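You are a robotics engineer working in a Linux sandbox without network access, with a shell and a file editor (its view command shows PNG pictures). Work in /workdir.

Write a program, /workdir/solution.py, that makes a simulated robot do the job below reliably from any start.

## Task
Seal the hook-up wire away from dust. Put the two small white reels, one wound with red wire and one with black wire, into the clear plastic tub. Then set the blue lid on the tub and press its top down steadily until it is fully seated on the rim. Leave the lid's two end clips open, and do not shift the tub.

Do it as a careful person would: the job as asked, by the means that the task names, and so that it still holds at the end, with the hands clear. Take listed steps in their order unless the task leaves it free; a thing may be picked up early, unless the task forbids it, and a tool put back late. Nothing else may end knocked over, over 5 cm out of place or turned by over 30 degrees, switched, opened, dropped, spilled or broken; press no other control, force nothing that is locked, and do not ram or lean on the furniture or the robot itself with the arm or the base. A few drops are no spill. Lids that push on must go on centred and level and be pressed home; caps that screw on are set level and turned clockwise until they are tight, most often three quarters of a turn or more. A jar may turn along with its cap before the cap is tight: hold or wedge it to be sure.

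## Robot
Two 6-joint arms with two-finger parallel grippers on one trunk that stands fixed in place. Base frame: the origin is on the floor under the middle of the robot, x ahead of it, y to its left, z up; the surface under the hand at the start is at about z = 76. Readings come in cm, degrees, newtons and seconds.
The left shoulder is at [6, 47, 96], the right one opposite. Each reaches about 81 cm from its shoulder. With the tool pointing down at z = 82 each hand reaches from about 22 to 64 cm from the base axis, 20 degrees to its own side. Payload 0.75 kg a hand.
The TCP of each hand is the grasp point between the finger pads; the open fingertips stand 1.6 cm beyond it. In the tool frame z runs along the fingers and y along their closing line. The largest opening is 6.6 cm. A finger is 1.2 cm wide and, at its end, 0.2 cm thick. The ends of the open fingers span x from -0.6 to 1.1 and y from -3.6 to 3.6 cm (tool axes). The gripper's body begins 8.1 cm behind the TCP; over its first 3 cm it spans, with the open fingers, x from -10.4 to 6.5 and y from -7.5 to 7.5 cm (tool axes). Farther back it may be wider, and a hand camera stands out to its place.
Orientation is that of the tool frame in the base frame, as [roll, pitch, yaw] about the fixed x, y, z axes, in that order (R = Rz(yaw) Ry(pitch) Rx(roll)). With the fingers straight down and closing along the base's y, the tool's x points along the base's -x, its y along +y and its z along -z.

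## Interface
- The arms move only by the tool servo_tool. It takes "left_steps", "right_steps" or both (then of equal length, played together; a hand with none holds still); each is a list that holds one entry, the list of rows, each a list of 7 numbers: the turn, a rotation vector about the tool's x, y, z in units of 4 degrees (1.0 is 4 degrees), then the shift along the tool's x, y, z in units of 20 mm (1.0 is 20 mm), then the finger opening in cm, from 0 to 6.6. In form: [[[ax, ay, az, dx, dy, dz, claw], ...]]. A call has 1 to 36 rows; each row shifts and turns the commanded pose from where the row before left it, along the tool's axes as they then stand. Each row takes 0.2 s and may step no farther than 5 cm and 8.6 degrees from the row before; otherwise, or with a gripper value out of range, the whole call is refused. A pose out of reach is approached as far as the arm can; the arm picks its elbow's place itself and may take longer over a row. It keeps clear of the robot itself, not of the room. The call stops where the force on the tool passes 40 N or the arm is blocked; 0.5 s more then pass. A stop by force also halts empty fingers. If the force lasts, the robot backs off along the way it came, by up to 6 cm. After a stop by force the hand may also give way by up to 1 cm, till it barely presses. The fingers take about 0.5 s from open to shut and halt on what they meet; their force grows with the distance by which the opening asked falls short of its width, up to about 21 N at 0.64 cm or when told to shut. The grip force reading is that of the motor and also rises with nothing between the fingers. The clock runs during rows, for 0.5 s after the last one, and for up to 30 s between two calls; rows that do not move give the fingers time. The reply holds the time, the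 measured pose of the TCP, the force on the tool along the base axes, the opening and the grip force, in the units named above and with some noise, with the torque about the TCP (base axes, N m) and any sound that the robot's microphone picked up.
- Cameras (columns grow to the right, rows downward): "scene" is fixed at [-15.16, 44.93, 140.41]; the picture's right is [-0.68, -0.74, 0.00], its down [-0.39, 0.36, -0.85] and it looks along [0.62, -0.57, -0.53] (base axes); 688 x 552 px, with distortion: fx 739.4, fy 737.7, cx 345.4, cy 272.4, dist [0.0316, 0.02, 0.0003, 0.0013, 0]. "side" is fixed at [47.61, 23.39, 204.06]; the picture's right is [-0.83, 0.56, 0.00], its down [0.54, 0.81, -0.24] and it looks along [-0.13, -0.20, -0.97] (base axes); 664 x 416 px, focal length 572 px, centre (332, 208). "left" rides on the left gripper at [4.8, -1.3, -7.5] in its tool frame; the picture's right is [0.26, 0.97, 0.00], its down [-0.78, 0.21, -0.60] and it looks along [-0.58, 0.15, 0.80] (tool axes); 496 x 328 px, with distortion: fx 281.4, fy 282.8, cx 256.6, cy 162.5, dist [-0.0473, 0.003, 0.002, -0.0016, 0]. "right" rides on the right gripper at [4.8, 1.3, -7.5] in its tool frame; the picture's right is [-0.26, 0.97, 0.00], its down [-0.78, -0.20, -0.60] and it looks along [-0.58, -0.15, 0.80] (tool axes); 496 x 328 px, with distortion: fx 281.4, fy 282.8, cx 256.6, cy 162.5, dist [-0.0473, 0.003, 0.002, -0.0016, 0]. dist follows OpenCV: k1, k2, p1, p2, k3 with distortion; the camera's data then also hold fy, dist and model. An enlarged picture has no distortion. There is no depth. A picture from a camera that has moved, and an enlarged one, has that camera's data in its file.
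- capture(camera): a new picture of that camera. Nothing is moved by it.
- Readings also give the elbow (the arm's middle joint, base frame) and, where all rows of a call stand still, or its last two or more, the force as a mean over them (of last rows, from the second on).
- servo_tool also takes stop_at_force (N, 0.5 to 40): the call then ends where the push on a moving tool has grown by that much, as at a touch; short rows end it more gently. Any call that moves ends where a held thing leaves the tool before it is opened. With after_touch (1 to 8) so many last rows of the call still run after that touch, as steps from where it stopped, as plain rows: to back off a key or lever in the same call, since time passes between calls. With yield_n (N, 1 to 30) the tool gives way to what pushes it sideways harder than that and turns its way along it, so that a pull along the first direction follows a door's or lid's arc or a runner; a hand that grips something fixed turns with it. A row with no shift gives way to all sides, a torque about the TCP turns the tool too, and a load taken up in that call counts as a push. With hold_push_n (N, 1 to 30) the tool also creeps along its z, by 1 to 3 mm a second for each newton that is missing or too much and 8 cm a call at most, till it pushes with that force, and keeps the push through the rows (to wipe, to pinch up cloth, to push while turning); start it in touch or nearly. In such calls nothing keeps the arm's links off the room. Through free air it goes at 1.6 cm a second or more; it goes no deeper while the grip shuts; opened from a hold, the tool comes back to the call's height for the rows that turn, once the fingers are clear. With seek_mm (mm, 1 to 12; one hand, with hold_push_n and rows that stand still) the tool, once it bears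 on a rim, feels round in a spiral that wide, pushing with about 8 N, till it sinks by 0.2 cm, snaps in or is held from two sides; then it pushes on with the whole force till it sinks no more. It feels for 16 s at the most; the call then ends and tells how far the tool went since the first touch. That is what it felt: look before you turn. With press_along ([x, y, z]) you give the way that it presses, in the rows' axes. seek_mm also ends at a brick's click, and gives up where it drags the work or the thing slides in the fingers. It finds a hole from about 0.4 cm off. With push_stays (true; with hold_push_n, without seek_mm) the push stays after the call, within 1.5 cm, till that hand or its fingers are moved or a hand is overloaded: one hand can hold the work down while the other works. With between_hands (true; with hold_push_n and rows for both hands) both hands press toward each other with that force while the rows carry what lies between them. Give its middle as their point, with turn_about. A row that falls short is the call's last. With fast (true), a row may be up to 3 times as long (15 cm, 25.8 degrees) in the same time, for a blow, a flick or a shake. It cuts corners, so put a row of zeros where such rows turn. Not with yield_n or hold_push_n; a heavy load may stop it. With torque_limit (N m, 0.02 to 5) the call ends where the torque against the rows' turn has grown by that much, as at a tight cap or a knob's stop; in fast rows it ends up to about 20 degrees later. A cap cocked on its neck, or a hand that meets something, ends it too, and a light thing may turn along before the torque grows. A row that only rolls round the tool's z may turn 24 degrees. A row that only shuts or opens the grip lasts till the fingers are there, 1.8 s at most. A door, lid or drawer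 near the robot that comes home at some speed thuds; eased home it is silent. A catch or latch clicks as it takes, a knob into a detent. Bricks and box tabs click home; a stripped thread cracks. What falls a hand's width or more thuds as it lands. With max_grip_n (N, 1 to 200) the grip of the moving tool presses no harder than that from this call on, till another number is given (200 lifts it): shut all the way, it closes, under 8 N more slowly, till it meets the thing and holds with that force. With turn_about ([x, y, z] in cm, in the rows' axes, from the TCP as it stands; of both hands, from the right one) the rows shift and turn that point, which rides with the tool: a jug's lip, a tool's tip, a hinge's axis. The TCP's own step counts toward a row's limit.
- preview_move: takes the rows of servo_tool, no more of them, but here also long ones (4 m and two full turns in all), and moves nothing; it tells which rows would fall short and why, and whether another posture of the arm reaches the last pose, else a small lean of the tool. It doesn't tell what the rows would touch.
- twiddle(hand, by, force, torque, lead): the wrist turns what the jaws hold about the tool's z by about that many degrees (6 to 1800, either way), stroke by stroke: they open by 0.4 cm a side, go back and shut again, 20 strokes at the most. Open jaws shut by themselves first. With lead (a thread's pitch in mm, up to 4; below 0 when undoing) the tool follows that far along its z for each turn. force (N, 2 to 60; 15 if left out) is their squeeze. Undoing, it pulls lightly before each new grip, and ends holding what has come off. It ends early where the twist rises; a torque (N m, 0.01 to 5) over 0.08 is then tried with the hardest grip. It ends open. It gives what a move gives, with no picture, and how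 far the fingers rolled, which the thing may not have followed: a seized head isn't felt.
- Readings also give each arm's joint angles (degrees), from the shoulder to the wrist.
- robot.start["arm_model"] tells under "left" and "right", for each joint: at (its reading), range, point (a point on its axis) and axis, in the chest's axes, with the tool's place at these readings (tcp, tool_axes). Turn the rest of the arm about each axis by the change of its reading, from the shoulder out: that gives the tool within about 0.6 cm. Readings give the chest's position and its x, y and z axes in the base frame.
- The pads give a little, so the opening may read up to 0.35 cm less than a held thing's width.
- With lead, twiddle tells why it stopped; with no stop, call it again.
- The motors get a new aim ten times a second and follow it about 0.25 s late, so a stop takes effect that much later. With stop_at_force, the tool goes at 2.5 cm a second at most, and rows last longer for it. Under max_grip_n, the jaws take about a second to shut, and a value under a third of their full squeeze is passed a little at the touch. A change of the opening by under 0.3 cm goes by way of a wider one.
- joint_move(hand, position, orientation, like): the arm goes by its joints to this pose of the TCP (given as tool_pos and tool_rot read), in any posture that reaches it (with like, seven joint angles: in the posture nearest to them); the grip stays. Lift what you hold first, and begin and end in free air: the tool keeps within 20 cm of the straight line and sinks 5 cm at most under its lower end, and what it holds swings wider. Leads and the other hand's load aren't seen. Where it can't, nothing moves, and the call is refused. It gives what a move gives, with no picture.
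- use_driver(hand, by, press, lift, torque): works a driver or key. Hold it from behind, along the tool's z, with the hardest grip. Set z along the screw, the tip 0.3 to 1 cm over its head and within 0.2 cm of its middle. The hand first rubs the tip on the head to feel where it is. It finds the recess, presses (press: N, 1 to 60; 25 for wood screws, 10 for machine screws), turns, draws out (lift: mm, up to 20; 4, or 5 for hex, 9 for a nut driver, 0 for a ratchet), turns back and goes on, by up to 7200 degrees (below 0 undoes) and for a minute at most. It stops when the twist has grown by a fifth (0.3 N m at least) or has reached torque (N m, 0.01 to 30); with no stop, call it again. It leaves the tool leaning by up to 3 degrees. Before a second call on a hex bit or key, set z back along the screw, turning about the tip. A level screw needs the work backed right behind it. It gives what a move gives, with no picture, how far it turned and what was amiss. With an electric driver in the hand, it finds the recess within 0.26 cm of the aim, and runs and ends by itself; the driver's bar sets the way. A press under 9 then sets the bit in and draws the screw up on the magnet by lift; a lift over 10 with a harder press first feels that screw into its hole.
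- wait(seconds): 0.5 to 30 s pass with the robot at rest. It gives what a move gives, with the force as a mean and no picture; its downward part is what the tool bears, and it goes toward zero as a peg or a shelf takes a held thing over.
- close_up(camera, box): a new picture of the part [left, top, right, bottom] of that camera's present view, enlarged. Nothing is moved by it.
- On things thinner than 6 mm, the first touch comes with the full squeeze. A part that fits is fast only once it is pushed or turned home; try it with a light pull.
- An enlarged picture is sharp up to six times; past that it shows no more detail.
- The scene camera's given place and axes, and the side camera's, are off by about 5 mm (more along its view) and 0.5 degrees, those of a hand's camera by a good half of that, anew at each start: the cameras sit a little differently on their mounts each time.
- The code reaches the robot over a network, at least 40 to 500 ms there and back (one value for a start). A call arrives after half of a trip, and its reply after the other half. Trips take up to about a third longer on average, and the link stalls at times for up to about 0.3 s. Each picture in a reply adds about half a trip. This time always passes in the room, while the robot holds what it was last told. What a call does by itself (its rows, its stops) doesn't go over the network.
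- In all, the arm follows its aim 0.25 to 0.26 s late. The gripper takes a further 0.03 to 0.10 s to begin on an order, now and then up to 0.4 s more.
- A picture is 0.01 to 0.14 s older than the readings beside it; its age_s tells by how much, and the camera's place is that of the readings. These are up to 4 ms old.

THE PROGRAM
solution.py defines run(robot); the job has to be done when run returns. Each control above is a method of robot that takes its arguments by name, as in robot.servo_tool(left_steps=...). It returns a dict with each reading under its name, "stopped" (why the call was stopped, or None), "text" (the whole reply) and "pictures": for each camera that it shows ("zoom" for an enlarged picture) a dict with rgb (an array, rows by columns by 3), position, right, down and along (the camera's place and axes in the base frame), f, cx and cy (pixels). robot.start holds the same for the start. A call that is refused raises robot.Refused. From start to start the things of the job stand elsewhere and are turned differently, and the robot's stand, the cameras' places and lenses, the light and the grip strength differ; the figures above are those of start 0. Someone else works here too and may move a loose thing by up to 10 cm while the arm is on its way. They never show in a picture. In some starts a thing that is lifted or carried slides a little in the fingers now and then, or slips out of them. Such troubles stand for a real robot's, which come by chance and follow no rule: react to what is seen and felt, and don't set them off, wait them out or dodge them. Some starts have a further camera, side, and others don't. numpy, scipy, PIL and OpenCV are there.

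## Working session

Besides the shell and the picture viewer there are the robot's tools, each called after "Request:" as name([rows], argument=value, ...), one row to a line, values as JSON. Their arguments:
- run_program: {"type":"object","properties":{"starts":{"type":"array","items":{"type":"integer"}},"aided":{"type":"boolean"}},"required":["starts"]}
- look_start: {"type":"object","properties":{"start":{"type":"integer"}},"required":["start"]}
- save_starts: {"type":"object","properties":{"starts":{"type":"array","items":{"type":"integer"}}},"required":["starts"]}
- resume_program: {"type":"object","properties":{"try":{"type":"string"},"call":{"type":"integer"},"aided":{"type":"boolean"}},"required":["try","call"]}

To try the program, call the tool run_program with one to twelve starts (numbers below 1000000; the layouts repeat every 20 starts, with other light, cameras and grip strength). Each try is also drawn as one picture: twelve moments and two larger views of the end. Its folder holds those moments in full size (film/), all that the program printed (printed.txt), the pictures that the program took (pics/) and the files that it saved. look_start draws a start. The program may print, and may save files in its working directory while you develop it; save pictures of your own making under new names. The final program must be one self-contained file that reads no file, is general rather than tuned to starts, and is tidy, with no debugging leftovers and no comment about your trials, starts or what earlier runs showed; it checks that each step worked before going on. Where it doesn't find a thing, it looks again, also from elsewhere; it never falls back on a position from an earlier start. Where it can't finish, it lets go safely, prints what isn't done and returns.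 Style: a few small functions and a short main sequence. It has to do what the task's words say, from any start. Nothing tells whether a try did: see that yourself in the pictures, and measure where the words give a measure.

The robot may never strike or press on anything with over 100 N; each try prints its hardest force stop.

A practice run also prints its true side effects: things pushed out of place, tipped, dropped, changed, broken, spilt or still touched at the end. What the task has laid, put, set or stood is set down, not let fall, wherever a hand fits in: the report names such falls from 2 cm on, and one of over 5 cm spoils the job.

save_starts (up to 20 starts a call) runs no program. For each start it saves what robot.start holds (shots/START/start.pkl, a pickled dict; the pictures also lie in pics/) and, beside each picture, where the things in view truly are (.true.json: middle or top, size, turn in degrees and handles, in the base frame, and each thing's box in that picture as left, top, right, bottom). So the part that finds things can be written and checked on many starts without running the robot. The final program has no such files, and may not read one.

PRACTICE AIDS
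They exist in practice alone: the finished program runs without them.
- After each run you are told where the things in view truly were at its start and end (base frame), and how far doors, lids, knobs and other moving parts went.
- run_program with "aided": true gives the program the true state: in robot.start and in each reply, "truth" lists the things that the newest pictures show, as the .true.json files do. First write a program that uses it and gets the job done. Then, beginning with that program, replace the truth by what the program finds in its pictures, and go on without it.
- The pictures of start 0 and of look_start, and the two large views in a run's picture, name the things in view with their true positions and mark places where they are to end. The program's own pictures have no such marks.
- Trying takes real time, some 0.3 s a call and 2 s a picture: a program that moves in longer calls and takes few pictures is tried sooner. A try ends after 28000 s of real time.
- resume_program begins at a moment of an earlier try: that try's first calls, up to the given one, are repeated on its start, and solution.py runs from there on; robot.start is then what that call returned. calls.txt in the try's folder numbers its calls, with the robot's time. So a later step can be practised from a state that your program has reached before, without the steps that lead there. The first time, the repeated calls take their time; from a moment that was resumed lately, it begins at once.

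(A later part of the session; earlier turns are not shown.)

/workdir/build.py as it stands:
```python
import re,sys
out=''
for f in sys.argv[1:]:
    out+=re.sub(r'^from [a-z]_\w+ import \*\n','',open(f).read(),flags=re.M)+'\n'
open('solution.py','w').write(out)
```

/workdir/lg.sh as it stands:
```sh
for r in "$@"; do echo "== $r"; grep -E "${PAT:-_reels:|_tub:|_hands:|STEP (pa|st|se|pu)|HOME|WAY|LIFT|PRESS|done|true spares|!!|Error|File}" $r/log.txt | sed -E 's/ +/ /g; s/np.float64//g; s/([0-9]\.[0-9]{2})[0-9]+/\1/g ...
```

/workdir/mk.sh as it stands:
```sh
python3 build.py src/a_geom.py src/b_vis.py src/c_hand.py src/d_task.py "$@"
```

Request:
run_program(starts=[41,42,43,48,49,54,55,58], aided=true)

```text
start 41: the program ran to its end; ended at 248 s after 141 calls; force stops 0; side effects: none; picture: runs/024_start41/film.png
truly, at the start (base frame, cm): red wire reel middle [42.2, -11.8, 77.2], turned 175.0 degrees; spares tub middle [45.0, 0.0, 79.0], turned -90.0 degrees; black wire reel middle [33.8, 16.4, 77.2], turned 165.0 degrees; right lid clip middle [32.0, -9.5, 76.7], turned to 99.9 degrees (shut 0.0, open 100.0); left lid clip middle [32.0, 9.5, 76.7], turned to 99.9 degrees (shut 0.0, open 100.0); tub lid middle [32.0, 0.0, 76.3], turned -90.0 degrees; sponge middle [57.5, -2.5, 76.9]; steel washer middle [60.5, -38.4, 77.5], turned -90.0 degrees; steel parts dish middle [62.5, -39.0, 78.1], turned -90.0 degrees; flux remover spray trigger middle [74.2, -38.8, 91.0], turned to -0.0 degrees (shut 0.0, open 20.0); green power board middle [70.0, -5.0, 76.2], turned -84.0 degrees; transmitter bind button middle [62.4, 10.7, 80.2], slid to -0.0 (shut 0.0, open 0.2); soldering iron middle [78.8, -20.5, 80.4], turned -90.0 degrees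; fourth propeller nut middle [55.5, 37.8, 86.9], turned -90.0 degrees
truly, at the end (base frame, cm): red wire reel middle [45.7, 1.0, 77.4], turned 87.0 degrees; spares tub middle [44.9, 0.1, 79.0], turned -90.0 degrees; black wire reel middle [46.8, -5.5, 77.4], turned -156.0 degrees; fourth propeller nut middle [55.5, 37.8, 86.9], turned -90.0 degrees; fourth motor middle [55.5, 37.8, 83.4], turned to 0.0 degrees (shut 0.0, open 360.0); left lid clip middle [44.8, 9.7, 82.3], turned to 100.0 degrees (shut 0.0, open 100.0); right lid clip middle [44.9, -9.3, 82.3], turned to 100.0 degrees (shut 0.0, open 100.0); radio module middle [61.9, 54.5, 84.4], turned -40.0 degrees; red arming switch middle [63.6, 22.9, 81.4], turned to -22.0 degrees (shut -22.0, open 22.0); steel parts dish middle [62.5, -39.0, 78.1], turned -90.0 degrees; tub lid middle [44.9, 0.2, 81.9], turned -90.0 degrees
truly, parts that move: right lid clip turns from 0 (shut) to 100 (open) degrees: 99.9 at the start, 98.1 to 100 on the way, 100 at the end; left lid clip turns from 0 (shut) to 100 (open) degrees: 99.9 at the start, 99.9 to 100 on the way, 100 at the end; flux remover spray trigger turns from 0 (shut) to 20 (open) degrees: -0 at the start, -0 to -0 on the way, -0 at the end; transmitter bind button slides from 0 (shut) to 2 (open) mm: -0 at the start, -0 to -0 on the way, -0 at the end; fourth motor turns from 0 (shut) to 360 (open) degrees: 0 at the start, 0 to 0 on the way, 0 at the end; red arming switch turns from -22 (shut) to 22 (open) degrees: -22 at the start, -22 to -22 on the way, -22 at the end; yaw stick turns from -26 (shut) to 26 (open) degrees: 0 at the start, 0 to 0 on the way, 0 at the end; transmitter power switch turns from -22 (shut) to 22 (open) degrees: -22 at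 the start, -22 to -22 on the way, -22 at the end

start 42: the program ran to its end; ended at 316 s after 171 calls; force stops 0; side effects: none; picture: runs/024_start42/film.png
truly, at the start (base frame, cm): red wire reel middle [45.7, -17.8, 77.2], turned -17.0 degrees; spares tub middle [46.5, 7.6, 79.0], turned -179.0 degrees; black wire reel middle [30.3, 19.8, 77.2], turned 77.0 degrees; right lid clip middle [32.0, -9.5, 76.7], turned to 99.9 degrees (shut 0.0, open 100.0); tub lid middle [32.0, 0.0, 76.3], turned -90.0 degrees; left lid clip middle [32.0, 9.5, 76.7], turned to 99.9 degrees (shut 0.0, open 100.0); sponge middle [57.5, -2.5, 76.9]; transmitter bind button middle [62.4, 10.7, 80.2], slid to -0.0 (shut 0.0, open 0.2); fourth propeller nut middle [55.5, 37.8, 86.9], turned -90.0 degrees; fourth motor middle [55.5, 37.8, 83.4], turned to 0.0 degrees (shut 0.0, open 360.0); yaw stick middle [68.1, 10.9, 82.3], turned to 0.0 degrees (shut -26.0, open 26.0); green power board middle [70.0, -5.0, 76.2], turned -84.0 degrees
truly, at the end (base frame, cm): red wire reel middle [51.2, 7.6, 77.4], turned -139.0 degrees; spares tub middle [46.7, 7.5, 79.0], turned -178.0 degrees; black wire reel middle [44.8, 8.2, 77.4], turned 50.0 degrees; fourth propeller nut middle [55.5, 37.8, 86.9], turned -90.0 degrees; fourth motor middle [55.5, 37.8, 83.4], turned to 0.0 degrees (shut 0.0, open 360.0); left lid clip middle [37.2, 7.2, 82.3], turned to 100.0 degrees (shut 0.0, open 100.0); tub lid middle [46.7, 7.5, 82.0], turned 2.0 degrees; radio module middle [61.9, 54.5, 84.4], turned -40.0 degrees; steel parts dish middle [62.5, -39.0, 78.1], turned -90.0 degrees; red arming switch middle [63.6, 22.9, 81.4], turned to -22.0 degrees (shut -22.0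, open 22.0)
truly, parts that move: right lid clip turns from 0 (shut) to 100 (open) degrees: 99.9 at the start, 99.9 to 100 on the way, 100 at the end; left lid clip turns from 0 (shut) to 100 (open) degrees: 99.9 at the start, 98 to 100 on the way, 100 at the end; transmitter bind button slides from 0 (shut) to 2 (open) mm: -0 at the start, -0 to -0 on the way, -0 at the end; fourth motor turns from 0 (shut) to 360 (open) degrees: 0 at the start, 0 to 0 on the way, 0 at the end; yaw stick turns from -26 (shut) to 26 (open) degrees: 0 at the start, 0 to 0 on the way, 0 at the end; red arming switch turns from -22 (shut) to 22 (open) degrees: -22 at the start, -22 to -22 on the way, -22 at the end; transmitter power switch turns from -22 (shut) to 22 (open) degrees: -22 at the start, -22 to -22 on the way, -22 at the end; throttle stick turns from -26 (shut) to 26 (open) degrees: -26 at the start, -26 to -26 on the way, -26 at the end

start 43: the program ran to its end; ended at 329 s after 153 calls; force stops 0; side effects: none; picture: runs/024_start43/film.png
truly, at the start (base frame, cm): red wire reel middle [35.2, -17.3, 77.2], turned 180.0 degrees; spares tub middle [46.1, 7.6, 79.0], turned 104.0 degrees; black wire reel middle [43.3, 20.2, 77.2], turned 82.0 degrees; right lid clip middle [32.0, -4.5, 76.7], turned to 99.9 degrees (shut 0.0, open 100.0); left lid clip middle [32.0, 14.5, 76.7], turned to 99.9 degrees (shut 0.0, open 100.0); tub lid middle [32.0, 5.0, 76.3], turned -90.0 degrees; fourth propeller nut middle [55.5, 42.8, 86.9], turned -90.0 degrees; transmitter bind button middle [62.4, 15.7, 80.2], slid to -0.0 (shut 0.0, open 0.2); fourth motor middle [55.5, 42.8, 83.4], turned to 0.0 degrees (shut 0.0, open 360.0); sponge middle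 [57.5, 2.5, 76.9]
truly, at the end (base frame, cm): red wire reel middle [46.3, 8.7, 77.4], turned -156.0 degrees; spares tub middle [46.3, 7.4, 79.0], turned 104.0 degrees; black wire reel middle [47.4, 2.6, 77.4], turned 178.0 degrees; fourth propeller nut middle [55.5, 42.8, 86.9], turned -90.0 degrees; left lid clip middle [44.0, 16.6, 82.3], turned to 100.0 degrees (shut 0.0, open 100.0); fourth motor middle [55.5, 42.8, 83.4], turned to 0.0 degrees (shut 0.0, open 360.0); tub lid middle [46.3, 7.4, 82.0], turned -76.0 degrees; steel parts dish middle [62.5, -34.0, 78.1], turned -90.0 degrees
truly, parts that move: right lid clip turns from 0 (shut) to 100 (open) degrees: 99.9 at the start, 99.9 to 100 on the way, 100 at the end; left lid clip turns from 0 (shut) to 100 (open) degrees: 99.9 at the start, 98.1 to 100 on the way, 100 at the end; transmitter bind button slides from 0 (shut) to 2 (open) mm: -0 at the start, -0 to -0 on the way, -0 at the end; fourth motor turns from 0 (shut) to 360 (open) degrees: 0 at the start, 0 to 0 on the way, 0 at the end; yaw stick turns from -26 (shut) to 26 (open) degrees: 0 at the start, 0 to 0 on the way, 0 at the end; flux remover spray trigger turns from 0 (shut) to 20 (open) degrees: -0 at the start, -0 to -0 on the way, -0 at the end; throttle stick turns from -26 (shut) to 26 (open) degrees: -26 at the start, -26 to -26 on the way, -26 at the end; transmitter power switch turns from -22 (shut) to 22 (open) degrees: -22 at the start, -22 to -22 on the way, -22 at the end

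start 48: the program ran to its end; ended at 231 s after 124 calls; force stops 0; side effects: none; picture: runs/024_start48/film.png
truly, at the start (base frame, cm): red wire reel middle [68.3, 44.4, 77.2], turned -48.0 degrees; spares tub middle [61.3, 59.5, 79.0], turned 134.0 degrees; black wire reel middle [45.3, 76.2, 77.2], turned 83.0 degrees; left lid clip middle [40.7, 61.2, 76.7], turned to 99.9 degrees (shut 0.0, open 100.0); tub lid middle [47.4, 54.4, 76.3], turned -45.0 degrees; right lid clip middle [54.1, 47.7, 76.7], turned to 99.9 degrees (shut 0.0, open 100.0)
truly, at the end (base frame, cm): red wire reel middle [61.4, 60.4, 77.4], turned -29.0 degrees; spares tub middle [61.7, 59.6, 79.0], turned 135.0 degrees; black wire reel middle [65.3, 56.3, 77.4], turned 88.0 degrees
truly, parts that move: left lid clip turns from 0 (shut) to 100 (open) degrees: 99.9 at the start, 98 to 100 on the way, 100 at the end; right lid clip turns from 0 (shut) to 100 (open) degrees: 99.9 at the start, 99.9 to 100 on the way, 100 at the end; transmitter bind button slides from 0 (shut) to 2 (open) mm: -0 at the start, -0 to -0 on the way, -0 at the end; yaw stick turns from -26 (shut) to 26 (open) degrees: 0 at the start, 0 to 0 on the way, 0 at the end; transmitter power switch turns from -22 (shut) to 22 (open) degrees: -22 at the start, -22 to -22 on the way, -22 at the end; throttle stick turns from -26 (shut) to 26 (open) degrees: -26 at the start, -26 to -26 on the way, -26 at the end; fourth motor turns from 0 (shut) to 360 (open) degrees: 0 at the start, 0 to 0 on the way, 0 at the end; red arming switch turns from -22 (shut) to 22 (open) degrees: -22 at the start, -22 to -22 on the way, -22 at the end

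start 49: the program ran to its end; ended at 227 s after 124 calls; force stops 0; side effects: none; picture: runs/024_start49/film.png
truly, at the start (base frame, cm): red wire reel middle [38.8, -12.6, 77.2], turned -132.0 degrees; spares tub middle [45.8, 5.7, 79.0], turned -92.0 degrees; black wire reel middle [39.9, 19.7, 77.2], turned 47.0 degrees; right lid clip middle [32.0, -4.5, 76.7], turned to 99.9 degrees (shut 0.0, open 100.0); tub lid middle [32.0, 5.0, 76.3], turned -90.0 degrees; left lid clip middle [32.0, 14.5, 76.7], turned to 99.9 degrees (shut 0.0, open 100.0); sponge middle [57.5, 2.5, 76.9]; transmitter bind button middle [62.4, 15.7, 80.2], slid to -0.0 (shut 0.0, open 0.2); red arming switch middle [63.6, 27.9, 81.4], turned to -22.0 degrees (shut -22.0, open 22.0); fourth motor middle [55.5, 42.8, 83.4], turned to 0.0 degrees (shut 0.0, open 360.0); green power board middle [70.0, 0.0, 76.2], turned -84.0 degrees; yaw stick middle [68.1, 15.9, 82.3], turned to 0.0 degrees (shut -26.0, open 26.0); transmitter power switch middle [68.3, 21.0, 81.4], turned to -22.0 degrees (shut -22.0, open 22.0); throttle stick middle [68.1, 26.0, 81.9], turned to -26.0 degrees (shut -26.0, open 26.0); steel parts dish middle [62.5, -34.0, 78.1], turned -90.0 degrees
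truly, at the end (base frame, cm): red wire reel middle [46.8, 7.2, 77.4], turned -82.0 degrees; spares tub middle [45.9, 5.7, 79.0], turned -92.0 degrees; black wire reel middle [46.2, 1.2, 77.4], turned 105.0 degrees; left lid clip middle [46.2, 15.1, 82.3], turned to 100.0 degrees (shut 0.0, open 100.0); tub lid middle [45.9, 5.6, 81.9], turned -92.0 degrees; red arming switch middle [63.6, 27.9, 81.4], turned to -22.0 degrees (shut -22.0, open 22.0); right lid clip middle [45.5, -3.8, 82.3], turned to 100.0 degrees (shut 0.0, open 100.0); steel parts dish middle [62.5, -34.0, 78.1], turned -90.0 degrees
truly, parts that move: right lid clip turns from 0 (shut) to 100 (open) degrees: 99.9 at the start, 99.9 to 100 on the way, 100 at the end; left lid clip turns from 0 (shut) to 100 (open) degrees: 99.9 at the start, 98.1 to 100 on the way, 100 at the end; transmitter bind button slides from 0 (shut) to 2 (open) mm: -0 at the start, -0 to -0 on the way, -0 at the end; red arming switch turns from -22 (shut) to 22 (open) degrees: -22 at the start, -22 to -22 on the way, -22 at the end; fourth motor turns from 0 (shut) to 360 (open) degrees: 0 at the start, 0 to 0 on the way, 0 at the end; yaw stick turns from -26 (shut) to 26 (open) degrees: 0 at the start, 0 to 0 on the way, 0 at the end; transmitter power switch turns from -22 (shut) to 22 (open) degrees: -22 at the start, -22 to -22 on the way, -22 at the end; throttle stick turns from -26 (shut) to 26 (open) degrees: -26 at the start, -26 to -26 on the way, -26 at the end

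start 54: the program ran to its end; ended at 288 s after 154 calls; force stops 0; side effects: none; picture: runs/024_start54/film.png
truly, at the start (base frame, cm): red wire reel middle [41.0, -15.6, 77.2], turned -107.0 degrees; spares tub middle [52.0, -6.2, 79.0], turned 97.0 degrees; black wire reel middle [51.4, 16.8, 77.2], turned 147.0 degrees; left lid clip middle [37.0, 9.5, 76.7], turned to 99.9 degrees (shut 0.0, open 100.0); tub lid middle [37.0, 0.0, 76.3], turned -90.0 degrees; right lid clip middle [37.0, -9.5, 76.7], turned to 99.9 degrees (shut 0.0, open 100.0); transmitter bind button middle [67.4, 10.7, 80.2], slid to -0.0 (shut 0.0, open 0.2); sponge middle [62.5, -2.5, 76.9]; fourth motor middle [60.5, 37.8, 83.4], turned to 0.0 degrees (shut 0.0, open 360.0); red arming switch middle [68.6, 22.9, 81.4], turned to -22.0 degrees (shut -22.0, open 22.0); yaw stick middle [73.1, 10.9, 82.3], turned to 0.0 degrees (shut -26.0, open 26.0); transmitter power switch middle [73.3, 16.0, 81.4], turned to -22.0 degrees (shut -22.0, open 22.0); throttle stick middle [73.1, 21.0, 81.9], turned to -26.0 degrees (shut -26.0, open 26.0)
truly, at the end (base frame, cm): red wire reel middle [53.2, -1.0, 77.4], turned -130.0 degrees; spares tub middle [51.8, -6.0, 79.0], turned 97.0 degrees; black wire reel middle [53.5, -7.6, 77.4], turned 144.0 degrees; fourth propeller nut middle [60.5, 37.8, 86.9], turned -90.0 degrees; right lid clip middle [52.9, -15.4, 82.3], turned to 100.0 degrees (shut 0.0, open 100.0); fourth motor middle [60.5, 37.8, 83.4], turned to 0.0 degrees (shut 0.0, open 360.0); tub lid middle [51.8, -6.0, 82.0], turned -83.0 degrees
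truly, parts that move: left lid clip turns from 0 (shut) to 100 (open) degrees: 99.9 at the start, 99.9 to 100 on the way, 100 at the end; right lid clip turns from 0 (shut) to 100 (open) degrees: 99.9 at the start, 98 to 100 on the way, 100 at the end; transmitter bind button slides from 0 (shut) to 2 (open) mm: -0 at the start, -0 to -0 on the way, -0 at the end; fourth motor turns from 0 (shut) to 360 (open) degrees: 0 at the start, 0 to 0 on the way, 0 at the end; red arming switch turns from -22 (shut) to 22 (open) degrees: -22 at the start, -22 to -22 on the way, -22 at the end; yaw stick turns from -26 (shut) to 26 (open) degrees: 0 at the start, 0 to 0 on the way, 0 at the end; transmitter power switch turns from -22 (shut) to 22 (open) degrees: -22 at the start, -22 to -22 on the way, -22 at the end; throttle stick turns from -26 (shut) to 26 (open) degrees: -26 at the start, -26 to -26 on the way, -26 at the end

start 55: the program ran to its end; ended at 292 s after 154 calls; force stops 0; side effects: none; picture: runs/024_start55/film.png
truly, at the start (base frame, cm): red wire reel middle [42.5, -20.6, 77.2], turned 117.0 degrees; spares tub middle [45.3, 10.2, 79.0], turned -105.0 degrees; black wire reel middle [32.4, 16.1, 77.2], turned -60.0 degrees; right lid clip middle [32.0, -9.5, 76.7], turned to 99.9 degrees (shut 0.0, open 100.0); tub lid middle [32.0, 0.0, 76.3], turned -90.0 degrees; left lid clip middle [32.0, 9.5, 76.7], turned to 99.9 degrees (shut 0.0, open 100.0); sponge middle [57.5, -2.5, 76.9]; fourth propeller nut middle [55.5, 37.8, 86.9], turned -90.0 degrees; fourth motor middle [55.5, 37.8, 83.4], turned to 0.0 degrees (shut 0.0, open 360.0); transmitter bind button middle [62.4, 10.7, 80.2], slid to -0.0 (shut 0.0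, open 0.2); red arming switch middle [63.6, 22.9, 81.4], turned to -22.0 degrees (shut -22.0, open 22.0); green power board middle [70.0, -5.0, 76.2], turned -84.0 degrees; yaw stick middle [68.1, 10.9, 82.3], turned to 0.0 degrees (shut -26.0, open 26.0)
truly, at the end (base frame, cm): red wire reel middle [45.0, 7.2, 77.4], turned 66.0 degrees; spares tub middle [45.4, 10.0, 79.0], turned -105.0 degrees; black wire reel middle [44.8, 12.7, 77.4], turned 35.0 degrees; fourth propeller nut middle [55.5, 37.8, 86.9], turned -90.0 degrees; left lid clip middle [47.8, 19.2, 82.3], turned to 100.0 degrees (shut 0.0, open 100.0); fourth motor middle [55.5, 37.8, 83.4], turned to 0.0 degrees (shut 0.0, open 360.0); tub lid middle [45.4, 10.0, 82.0], turned -105.0 degrees; red arming switch middle [63.6, 22.9, 81.4], turned to -22.0 degrees (shut -22.0, open 22.0); radio module middle [61.9, 54.5, 84.4], turned -40.0 degrees; right lid clip middle [42.9, 0.8, 82.3], turned to 100.0 degrees (shut 0.0, open 100.0); steel parts dish middle [62.5, -39.0, 78.1], turned -90.0 degrees
truly, parts that move: right lid clip turns from 0 (shut) to 100 (open) degrees: 99.9 at the start, 99.9 to 100 on the way, 100 at the end; left lid clip turns from 0 (shut) to 100 (open) degrees: 99.9 at the start, 98.1 to 100 on the way, 100 at the end; fourth motor turns from 0 (shut) to 360 (open) degrees: 0 at the start, 0 to 0 on the way, 0 at the end; transmitter bind button slides from 0 (shut) to 2 (open) mm: -0 at the start, -0 to -0 on the way, -0 at the end; red arming switch turns from -22 (shut) to 22 (open) degrees: -22 at the start, -22 to -22 on the way, -22 at the end; yaw stick turns from -26 (shut) to 26 (open) degrees: 0 at the start, 0 to 0 on the way, 0 at the end; transmitter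 power switch turns from -22 (shut) to 22 (open) degrees: -22 at the start, -22 to -22 on the way, -22 at the end; throttle stick turns from -26 (shut) to 26 (open) degrees: -26 at the start, -26 to -26 on the way, -26 at the end

start 58: the program ran to its end; ended at 242 s after 137 calls; force stops 0; side effects: none; picture: runs/024_start58/film.png
truly, at the start (base frame, cm): red wire reel middle [36.9, -14.0, 77.2], turned 94.0 degrees; spares tub middle [47.2, 4.9, 79.0], turned -78.0 degrees; black wire reel middle [34.9, 17.7, 77.2], turned -48.0 degrees; right lid clip middle [32.0, -4.5, 76.7], turned to 99.9 degrees (shut 0.0, open 100.0); tub lid middle [32.0, 5.0, 76.3], turned -90.0 degrees; left lid clip middle [32.0, 14.5, 76.7], turned to 99.9 degrees (shut 0.0, open 100.0); sponge middle [57.5, 2.5, 76.9]; transmitter bind button middle [62.4, 15.7, 80.2], slid to -0.0 (shut 0.0, open 0.2); fourth motor middle [55.5, 42.8, 83.4], turned to 0.0 degrees (shut 0.0, open 360.0); red arming switch middle [63.6, 27.9, 81.4], turned to -22.0 degrees (shut -22.0, open 22.0); steel parts dish middle [62.5, -34.0, 78.1], turned -90.0 degrees; green power board middle [70.0, 0.0, 76.2], turned -84.0 degrees; yaw stick middle [68.1, 15.9, 82.3], turned to 0.0 degrees (shut -26.0, open 26.0)
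truly, at the end (base frame, cm): red wire reel middle [50.1, 0.1, 77.4], turned 171.0 degrees; spares tub middle [47.2, 4.7, 79.0], turned -77.0 degrees; black wire reel middle [48.6, 4.9, 77.4], turned 73.0 degrees; left lid clip middle [45.1, 13.9, 82.3], turned to 100.0 degrees (shut 0.0, open 100.0); fourth motor middle [55.5, 42.8, 83.4], turned to 0.0 degrees (shut 0.0, open 360.0); tub lid middle [47.2, 4.6, 81.9], turned -77.0 degrees; right lid clip middle [49.3, -4.6, 82.3], turned to 100.0 degrees (shut 0.0, open 100.0); steel parts dish middle [62.5, -34.0, 78.1], turned -90.0 degrees
truly, parts that move: right lid clip turns from 0 (shut) to 100 (open) degrees: 99.9 at the start, 99.9 to 100 on the way, 100 at the end; left lid clip turns from 0 (shut) to 100 (open) degrees: 99.9 at the start, 98.1 to 100 on the way, 100 at the end; transmitter bind button slides from 0 (shut) to 2 (open) mm: -0 at the start, -0 to -0 on the way, -0 at the end; fourth motor turns from 0 (shut) to 360 (open) degrees: 0 at the start, 0 to 0 on the way, 0 at the end; red arming switch turns from -22 (shut) to 22 (open) degrees: -22 at the start, -22 to -22 on the way, -22 at the end; yaw stick turns from -26 (shut) to 26 (open) degrees: 0 at the start, 0 to 0 on the way, 0 at the end; transmitter power switch turns from -22 (shut) to 22 (open) degrees: -22 at the start, -22 to -22 on the way, -22 at the end; throttle stick turns from -26 (shut) to 26 (open) degrees: -26 at the start, -26 to -26 on the way, -26 at the end
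```

```bash
cd /workdir; for r in $(ls -d runs/* | tail -n 8); do PAT='_reels:|_tub:|_hands:|STEP (pa|se|pu)|HOME|done|true spares|!!|Error|File' sh lg.sh $r | head -18 | cut -c1-110; done
```

```text
== runs/024_start41
[0 0] true spares tub [ 45. 0. 79. -90. 0.]
[16 28] stow_reels: the reel is not where it was
[95 154] STEP set_lid right
[121 205] true spares tub [ 44.9 0.2 79. -90. 0. ]
[125 210] HOME [ 0.22 0.06 -0.07 0.22 -0.02 0.12] T[ 0.1 0. -0.1] yaw 0 tilt 0 [81.6, 82.3]
[131 221] !! ['heard: snap'] [-14.1, -16.6, 5.8]
[134 230] true spares tub [ 44.8 0. 79. -90. 0. ]
[140 242] HOME [ 0.16 0.03 -0.08 0.26 -0.08 0.04] T[ 0.1 0. -0.1] yaw 0 tilt 0 [81.6, 82.3]
== runs/024_start42
[0 0] true spares tub [ 46.5 7.6 79. -179. 0. ]
[5 6] STEP pass_reel right
[79 144] stow_reels: the reel is not where it was
[125 217] STEP set_lid left
[156 281] HOME [ 0.2 -0.03 -0.03 0.61 -0.66 0.36] T[ 0.1 -0.1 -0.1] yaw 0 tilt 0 [81.6, 82.3]
[162 294] !! ['heard: snap'] [-4.5, 3.6, 14.9]
[166 306] true spares tub [ 46.7 7.5 79. -178. 0. ]
[170 311] HOME [ 0.25 -0.13 0. 0.4 -0.66 0.6 ] T[-0. 0. 0.] yaw 0 tilt 0 [81.6, 82.3]
== runs/024_start43
[0 0] true spares tub [ 46.1 7.6 79. 104. 0. ]
[5 6] STEP pass_reel right
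[108 217] STEP set_lid left
[134 284] true spares tub [ 46.3 7.4 79. 104. 0. ]
[139 291] HOME [ 0.33 0.27 -0.05 -0.23 0.11 0.21] T[ 0.1 -0. -0.1] yaw 0 tilt 0 [81.6, 82.3]
[144 303] !! ['heard: snap'] [-0.4, 2.0, 11.3]
[152 323] HOME [ 0.34 0.38 0.04 0.34 -0.09 0.45] T[0. 0. 0.] yaw 0 tilt 0 [81.6, 82.3]
== runs/024_start48
[0 0] true spares tub [ 61.3 59.5 79. 134. 0. ]
[76 131] STEP set_lid left
[103 189] true spares tub [ 61.5 59.5 79. 135. 0. ]
[109 198] HOME [ 0.11 0.23 0.08 -0.05 0.04 0.99] T[-0. 0. -0.1] yaw 0 tilt 0 [81.6, 82.3]
[115 209] !! ['heard: snap'] [-7.3, -0.4, 15.1]
[119 222] true spares tub [ 61.7 59.6 79. 135. 0. ]
[123 226] HOME [ 0.11 0.41 0.07 -0.07 0.13 0.87] T[0. 0. 0.] yaw -1 tilt 0 [81.6, 82.3]
== runs/024_start49
[0 0] true spares tub [ 45.8 5.7 79. -92. 0. ]
[78 126] STEP set_lid left
[108 192] !! ['heard: snap'] [-16.4, 11.0, 1.5]
[110 194] HOME [ 0.18 -0. -0.01 -0.15 -0.07 0.57] T[ 0.1 0. -0.1] yaw 0 tilt 0 [81.6, 82.3]
[123 222] HOME [0.07 0.14 0.03 0.09 0.03 0.34] T[ 0.1 0. -0.1] yaw 0 tilt 0 [81.6, 82.3]
== runs/024_start54
[0 0] true spares tub [52. -6.2 79. 97. 0. ]
[5 7] STEP pass_reel left
[107 185] STEP set_lid right
[134 244] true spares tub [51.9 -6. 79. 97. 0. ]
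[138 250] HOME [ 0.46 -0.04 -0.03 -0.04 -0.07 0.1 ] T[-0. -0.1 -0.1] yaw 0 tilt 0 [81.6, 82.3]
[146 267] !! ['heard: snap'] [-4.7, -4.7, 16.1]
[153 282] HOME [ 0.37 0.1 0.05 -0.09 -0.18 -0.09] T[0. 0. 0.] yaw 0 tilt 0 [81.6, 82.3]
== runs/024_start55
[0 0] true spares tub [ 45.3 10.2 79. -105. 0. ]
[5 6] STEP pass_reel right
[104 184] STEP set_lid left
[132 246] true spares tub [ 45.5 10. 79. -105. 0. ]
[137 253] HOME [ 0.24 0.22 0.06 -0.2 -0.19 0.16] T[ 0. -0.1 -0.1] yaw 0 tilt 0 [81.6, 82.3]
[145 271] !! ['heard: snap'] [2.9, -1.4, 11.0]
[153 287] HOME [ 0.21 0.17 0.05 -0.12 -0.16 0.32] T[0. 0. 0.] yaw 0 tilt 0 [81.6, 82.3]
== runs/024_start58
[0 0] true spares tub [ 47.2 4.9 79. -78. 0. ]
[15 28] stow_reels: the reel is not where it was
[93 155] STEP set_lid left
[120 207] !! ['heard: snap'] [-13.1, 11.0, -0.3]
[123 210] HOME [ 0.22 0.08 -0.02 -0.15 -0.09 1.01] T[ 0.1 -0. -0.1] yaw 0 tilt 0 [81.6, 82.3]
[132 233] true spares tub [ 47.2 4.7 79. -77. 0. ]
[136 237] HOME [ 0.3 0.03 -0.03 -0.01 -0.07 0.88] T[ 0.1 -0. -0.1] yaw 0 tilt 0 [81.6, 82.3]
```

```bash
cd /workdir && sh mk.sh && wc solution.py && sed -n 1,330p solution.py
```

```text
  846  4805 37296 solution.py
"""Put the two wire reels into the clear tub, set the blue lid on it and press it home.

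Lengths are in cm and angles in degrees. A pose is a 4 x 4 matrix in the base frame.
Things are found by fitting their outlines to pictures: roughly with the fixed cameras,
then exactly with the camera of the hand that works on them.
"""
from collections import namedtuple
from contextlib import suppress
from functools import partial
from itertools import product

import cv2
import numpy as np
from numpy.linalg import inv, norm, solve
from scipy.ndimage import gaussian_filter1d
from scipy.spatial.distance import cdist
from scipy.spatial.transform import Rotation

TABLE = 76.0
CARRY = TABLE + 11  # the height at which things are carried
# Half sizes. A thing's origin is its middle and its x runs along its length.
TUB = np.array([7.7, 4.2, 3.0])
LID = np.array([8.4, 4.6, 0.125])
CLIP = np.array([1.0, 2.2, 0.08])
REEL = np.array([1.875, 1.875, 1.175])
OPEN, AROUND_REEL, OFF_REEL, SHUT = 6.6, 5.6, 4.3, 0.0  # finger openings


class Trouble(Exception):
    """A step did not go as planned."""


class ForceStop(Trouble):
    """A move ended at the force limit."""


# ---------------------------------------------------------------- geometry

def pose(at=(0, 0, 0), turn=(0, 0, 0)):
    T = np.eye(4)
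    T[:3, :3] = Rotation.from_rotvec(turn, degrees=True).as_matrix()
    T[:3, 3] = at
    return T


def up(height):
    return pose((0, 0, height))


def yawed(angle):
    return pose(turn=(0, 0, angle))


def apply(T, points):
    return np.asarray(points, float) @ T[:3, :3].T + T[:3, 3]


def turn_of(T):
    return Rotation.from_matrix(T[:3, :3]).as_rotvec(degrees=True)


def twist(T):
    return np.r_[T[:3, 3], turn_of(T)]


def gap(start, end):
    """Shift and turn, along the base axes, that lead from one pose to another."""
    return np.r_[end[:3, 3] - start[:3, 3], turn_of(end @ inv(start))]


def moved(T, by):
    return pose(T[:3, 3] + by[:3], by[3:]) @ pose(turn=turn_of(T))


def apart(a, b):
    return norm(a[:2, 3] - b[:2, 3])


def turned_like(T, other):
    """The pose of a thing with two like ends, taken the same way round as another."""
    return T if T[:, 0] @ other[:, 0] > 0 else T @ yawed(180)


def tilt(T):
    return np.degrees(np.arccos(np.clip(T[2, 2], -1, 1)))


def bearing(v):
    return np.degrees(np.arctan2(v[1], v[0]))


def corners(half):
    return np.array(list(product((-1, 1), repeat=3))) * half


# ---------------------------------------------------------------- shapes
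# A mark is four points: one on an edge, one just along it and one on each face beside it.

def marks_at(points, *directions):
    return np.stack([points] + [points + 0.02 * np.asarray(d) for d in directions], axis=1)


def line_marks(a, b, face, other_face, spacing=0.5):
    return marks_at(np.linspace(a, b, int(norm(b - a) / spacing) + 2)[1:-1], b - a, face, other_face)


def box_marks(half):
    marks = []
    for k, a, b in product(range(3), (1, -1), (1, -1)):
        u, v, w = np.roll(np.diag(half), k, axis=0)
        marks.append(line_marks(a * u + b * v - w, a * u + b * v + w, -a * u, -b * v))
    return np.concatenate(marks)


def tub_marks():
    marks = box_marks(TUB)
    return marks[(abs(marks[:, 0, 1]) > 2.9) | (marks[:, 0, 2] < 0)]  # ledges blur the rim's ends


def lid_marks():
    plate = box_marks(LID)
    clip = apply(pose((9.5, 0, 0.13), (0, -10, 0)), box_marks(CLIP))
    clip = clip[clip[:, 0, 0] > LID[0] + 0.4]
    return np.concatenate([plate[abs(plate[:, 0, 1]) > CLIP[1] + 0.3], clip, apply(yawed(180), clip)])


def reel_marks():
    out = np.array([yawed(a)[:3, 0] for a in range(0, 360, 12)])
    along, top = np.cross(out, (0, 0, 1)), (0, 0, REEL[2])
    hole = marks_at(0.47 * out + top, along, out, out)
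    return np.concatenate([marks_at(REEL[0] * out + top, along, -out, -out), hole[::2]])


def wire_marks():
    """The wire of a reel that lies on its side, seen from above. The origin is as high as a standing reel's."""
    out = np.array([pose(turn=(0, a, 0))[:3, 2] for a in range(-180, 180, 15)])
    axis, middle = np.array([0, 0.98, 0]), np.array([0, 0, REEL[0] - REEL[2]])
    facets = out - np.roll(out, 1, axis=0), out - np.roll(out, -1, axis=0)
    sides = [marks_at(middle + 1.68 * out + k * axis, axis, -facets[0], -facets[1]) for k in np.linspace(-0.6, 0.6, 5)]
    top = out[out[:, 2] > 0.4]
    flanges = [marks_at(middle + 1.76 * top + end, np.cross(top, axis), -end, -end) for end in (axis, -axis)]
    return np.concatenate(sides + flanges)


def finger_corners(height, opening=OPEN):
    """The corners of a finger at a height over its tip: inner back and front, then outer back and front."""
    inner, outer = np.array([(0.47, -0.02, 0), (0.47, 0.22, 0)]) + height * np.array([(0.34, 0.08, 1), (0.21, 0.42, 1)])
    return np.array([inner * (-1, 1, 1), inner, outer * (-1, 1, 1), outer]) + (0, opening / 2, 0)


def finger_marks():
    tip, above = finger_corners(0), finger_corners(2)
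    edges, inside = [(tip[0], tip[1]), (tip[1], above[1]), (tip[2], above[2])], above.mean(axis=0)
    finger = np.concatenate([line_marks(a, b, inside - a, inside - a, 0.18) for a, b in edges])
    return np.concatenate([finger, finger * (1, -1, 1)])


def warmth(rgb):
    return (rgb[..., 0] - rgb[..., 2]) / (rgb[..., 0] + rgb[..., 2] + 20)


def greyness(rgb):
    """The clear tub greys what is behind it; against blue or black that cannot be told."""
    grey = -abs(warmth(rgb)) - 0.15 * np.log(rgb[..., 0] + 20)
    return np.where((warmth(rgb) < -0.15) | (rgb.max(axis=2) < 50), np.nan, grey)


# A shape's look is an image that is higher on the shape than beside it, by about its contrast.
Shape = namedtuple("Shape", "name count marks look contrast reach heights yaws")
TUBS = Shape("tub", 1, tub_marks(), greyness, 0.1, 1.5, [TUB[2]], range(0, 180, 10))
LIDS = Shape("lid", 1, lid_marks(), lambda rgb: np.clip(-warmth(rgb), -0.05, 0.3), 0.2, 2.0, [0.575, 6.13], range(0, 180, 10))
REELS = Shape("reel", 2, reel_marks(), lambda rgb: rgb.min(axis=2), 30, 0.6, [REEL[2]], [0])
LYING = Shape("reel", 2, wire_marks(), lambda rgb: -np.minimum(rgb[..., 1], 120), 50, 0.6, [REEL[2]], range(0, 180, 20))
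FINGERS = Shape("fingers", 1, finger_marks(), lambda rgb: -np.minimum(rgb.max(axis=2), 150), 40, 0.7, [], [])
# How far a fit may stray from its guess: x, y, z and the turns about them.
STANDING = (3, 3, 0.2, 0.3, 0.3, 10)
LEVEL = (3, 3, 1, 0.3, 0.3, 0.3)
SLIDING = (3, 3, 0.04, 0.1, 0.1, 0.3)
TURNING = (3, 3, 1, 0.3, 0.3, 20)
LEANING = (3, 3, 1, 15, 15, 0.3)
PINCHED = (1, 0.01, 0.5, 2, 5, 3)
LOOSE = (3, 3, 2, 5, 5, 10)
TUMBLED = (5, 5, 5, 20, 20, 20)
SURE = 0.86  # the support at which one picture settles a search


# ---------------------------------------------------------------- seeing

class View:
    """An undistorted picture with its camera's pose. Pixels that tell nothing are NaN."""

    def __init__(self, picture):
        self.f, self.centre = picture["f"], np.array([picture["cx"], picture["cy"]])
        self.rgb = np.array(picture["rgb"], np.float32)
        if picture.get("dist") is not None:
            ideal, real = (np.array([[self.f, 0, self.centre[0]], [0, fy, self.centre[1]], [0, 0, 1]])
                           for fy in (self.f, picture["fy"]))
            source, _ = cv2.initUndistortRectifyMap(real, np.array(picture["dist"], float), None, ideal,
                                                    self.rgb.shape[1::-1], cv2.CV_32FC2)
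            self.rgb = sample(self.rgb, source)
        axes = np.column_stack([picture["right"], picture["down"], picture["along"]])
        self.pose = pose(picture["position"], turn_of(axes))

    def pixels(self, rays):
        scale = self.f / np.maximum(rays[..., 2], 0.5)
        return np.stack([rays[..., k] * scale + float(self.centre[k]) for k in (0, 1)], axis=-1)

    def project(self, points):
        return self.pixels(apply(inv(self.pose), points))

    def hide(self, points):
        cv2.fillConvexPoly(self.rgb, cv2.convexHull(self.project(points).astype(np.int32)), [np.nan] * 3)


def sample(image, pixels):
    return cv2.remap(image, pixels.astype(np.float32), None, cv2.INTER_LINEAR, borderValue=[np.nan] * 3)


def outline(view, marks):
    """Each mark's pixel, the outward normal there, and whether it lies on the silhouette."""
    at, ahead, *faces = np.moveaxis(view.project(marks), 1, 0)
    normal = (ahead - at)[:, ::-1] * (1, -1)
    side, other_side = (np.sign(np.sum(normal * (at - face), axis=1)) for face in faces)
    return at, normal * (side / (norm(normal, axis=1) + 1e-9))[:, None], side == other_side


def find_edges(image, at, out, reach):
    """The nearest clear drop of the image along each normal, its size, and whether the mark is in sight."""
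    steps = np.arange(-reach - 3, reach + 3.1, 0.25)
    across = at[:, None] + steps[:, None] * out[:, None]
    strip = np.mean([sample(image, across + k * out[:, None, ::-1] * (1, -1)) for k in range(-2, 3)], axis=0)
    drop = -14 * gaussian_filter1d(strip, 4, order=1, truncate=3)
    peaks = np.where((drop >= np.roll(drop, 1, axis=1)) & (drop >= np.roll(drop, -1, axis=1)), drop, 0)
    nearness = np.clip(1 - (steps / (reach + 2)) ** 2, 0, 1)
    best = np.arange(len(at)), np.argmax(np.tanh(peaks / 2) * nearness, axis=1)
    return across[best], peaks[best], np.isfinite(drop[:, len(steps) // 2])


def fit(shape, view, guess, slack, in_sight=0.6):
    """The pose near the guess that fits the picture, and the share of the outline that bears it out."""
    image, T, prior = shape.look(view.rgb) / shape.contrast, guess, np.diag(np.array(slack, float) ** -2)
    for span in shape.reach * np.array([1, 0.7, 0.5, 0.3, 0.2, 0.1, 0, 0]):
        reach = np.clip(span * view.f / norm(T[:3, 3] - view.pose[:3, 3]), 2.5, 60)
        at, out, silhouette = outline(view, apply(T, shape.marks))
        edge, drop, seen = find_edges(image, at, out, reach)
        nudged = [apply(T @ pose(d[:3], d[3:]), shape.marks[:, 0]) for d in 0.01 * np.eye(7, 6)]
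        *others, miss = np.sum((edge - view.project(nudged)) * out, axis=-1) / (0.3 * reach)
        J, step = (miss - others).T / 0.01, np.zeros(6)
        for _ in range(5):
            weighted = J.T * silhouette * np.clip(drop, 0, 1) / (1 + (miss - J @ step) ** 2)
            step = solve(weighted @ J + prior, weighted @ miss + prior @ twist(inv(T) @ guess))
        T = T @ pose(step[:3], step[3:])
    glare = sample(view.rgb, (at + 3 * out)[None])[0].min(axis=1) > 215
    seen &= silhouette & ~glare
    return T, np.sum(seen & (drop > 0.35) & (abs(miss) < 2)) / max(seen.sum(), in_sight * silhouette.sum())


def scan(shape, view):
    """The likeliest rough poses of a level shape on or over the table."""
    cells = np.mgrid[15:90, -100:100, :1].reshape(3, -1).T
    cells = np.concatenate([cells + (0, 0, TABLE + height) for height in shape.heights])
    cells = cells[np.all(abs(view.project(cells) - view.centre) < view.centre, axis=1)]
    if not len(cells):
        return []
    image, guesses = cv2.GaussianBlur(shape.look(view.rgb), (3, 3), 0) / shape.contrast, []
    rays = apply(inv(view.pose), cells).astype(np.float32)
    for yaw in shape.yaws:
        turn = (inv(view.pose) @ yawed(yaw))[:3, :3]
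        at, *others = np.moveaxis(shape.marks[::1 + len(shape.marks) // 60] @ turn.T, 1, 0).astype(np.float32)
        along, *faces = others - at
        side, other_side = (rays @ n.T + np.sum(at * n, axis=1) > 0 for n in np.cross(along, faces))
        inward = 0.6 * sum(faces) / norm(sum(faces), axis=1, keepdims=True)
        inner, outer = (sample(image, view.pixels(rays[:, None] + (at + d))) for d in (inward, -inward))
        score = np.mean(np.nan_to_num(inner - outer).clip(-1, 2), axis=1, where=side == other_side)
        guesses += [(pose(cells[k], (0, 0, yaw)), score[k]) for k in np.argsort(-score)[:200 // len(shape.yaws)]]
    return distinct(guesses)[:4]


def distinct(finds, least=-np.inf):
    """The poses of (pose, score) pairs, best first, without those that score too little or repeat a better one."""
    kept = []
    for T, score in sorted(finds, key=lambda find: -find[1]):
        if score >= least and all(apart(T, other) > 3 for other in kept):
            kept.append(T)
    return kept


def find(shape, view, slack, hints=(), in_sight=0.5):
    """Poses at which the picture may show a shape, each with its support."""
    return [fit(shape, view, guess, slack, in_sight) for guess in [*hints, *scan(shape, view)]]


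def sightings(shape, view, slack):
    """Finds of a thing that rests as usual, and with less credit those of one that has tumbled."""
    finds = find(shape, view, slack, in_sight=0.4)
    if shape is LIDS:
        finds += [(T, support - 0.03) for T, support in find(LIDS, view, TUMBLED)]
    if shape is REELS:
        finds += [(T, support - 0.12) for T, support in find(LYING, view, slack, in_sight=0.9)]
    return finds


def track(shape, view, last, slack, within, in_sight=0.5):
    """The pose of a thing that should be within so many cm of where it last was."""
    nearby = [T for T in distinct(find(shape, view, slack, [last], in_sight), 0.7) if apart(T, last) < 16]
    for T in sorted(nearby[:shape.count], key=lambda T: apart(T, last)):
        if apart(T, last) < within:
            return turned_like(T, last)
    raise Trouble(f"the {shape.name} is not where it was")

# ---------------------------------------------------------------- hands
# A hand's frame lies between its fingertips, with z up the fingers and x the way its camera looks.

TIPS = pose((0.42, 0, 1.55), (0, 180, 0))
WRIST = (0, 0, 21.5)
# From shoulder to wrist. A stretched arm's friction reads as a large force.
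EASY_REACH, FULL_REACH, ARM_LENGTH = 54.5, 58.5, 60.6
# For each joint: by how much its aim usually leads it when it turns either way, and its stiffness in N m / rad.
PLAY = np.array([[-0.1, -1.9, -0.15, -0.2, -0.35, -0.1], [0.1, 0.3, 0.35, 0.05, 0.05, 0.15]])
MOST_PLAY = PLAY + [[-1.8], [1.8]]
STIFFNESS = np.array([43, 265, 227, 10, 37, 10])


class Hand:
    def __init__(self, robot, side):
        self.robot, self.side, self.reply = robot, side, robot.start
        self.model = robot.start["arm_model"][side]
        self.chest = np.array(robot.start["chest position"])
        self.shoulder = self.chest + self.model["point"][1]
        self.outward = np.sign(self.shoulder[1])
```

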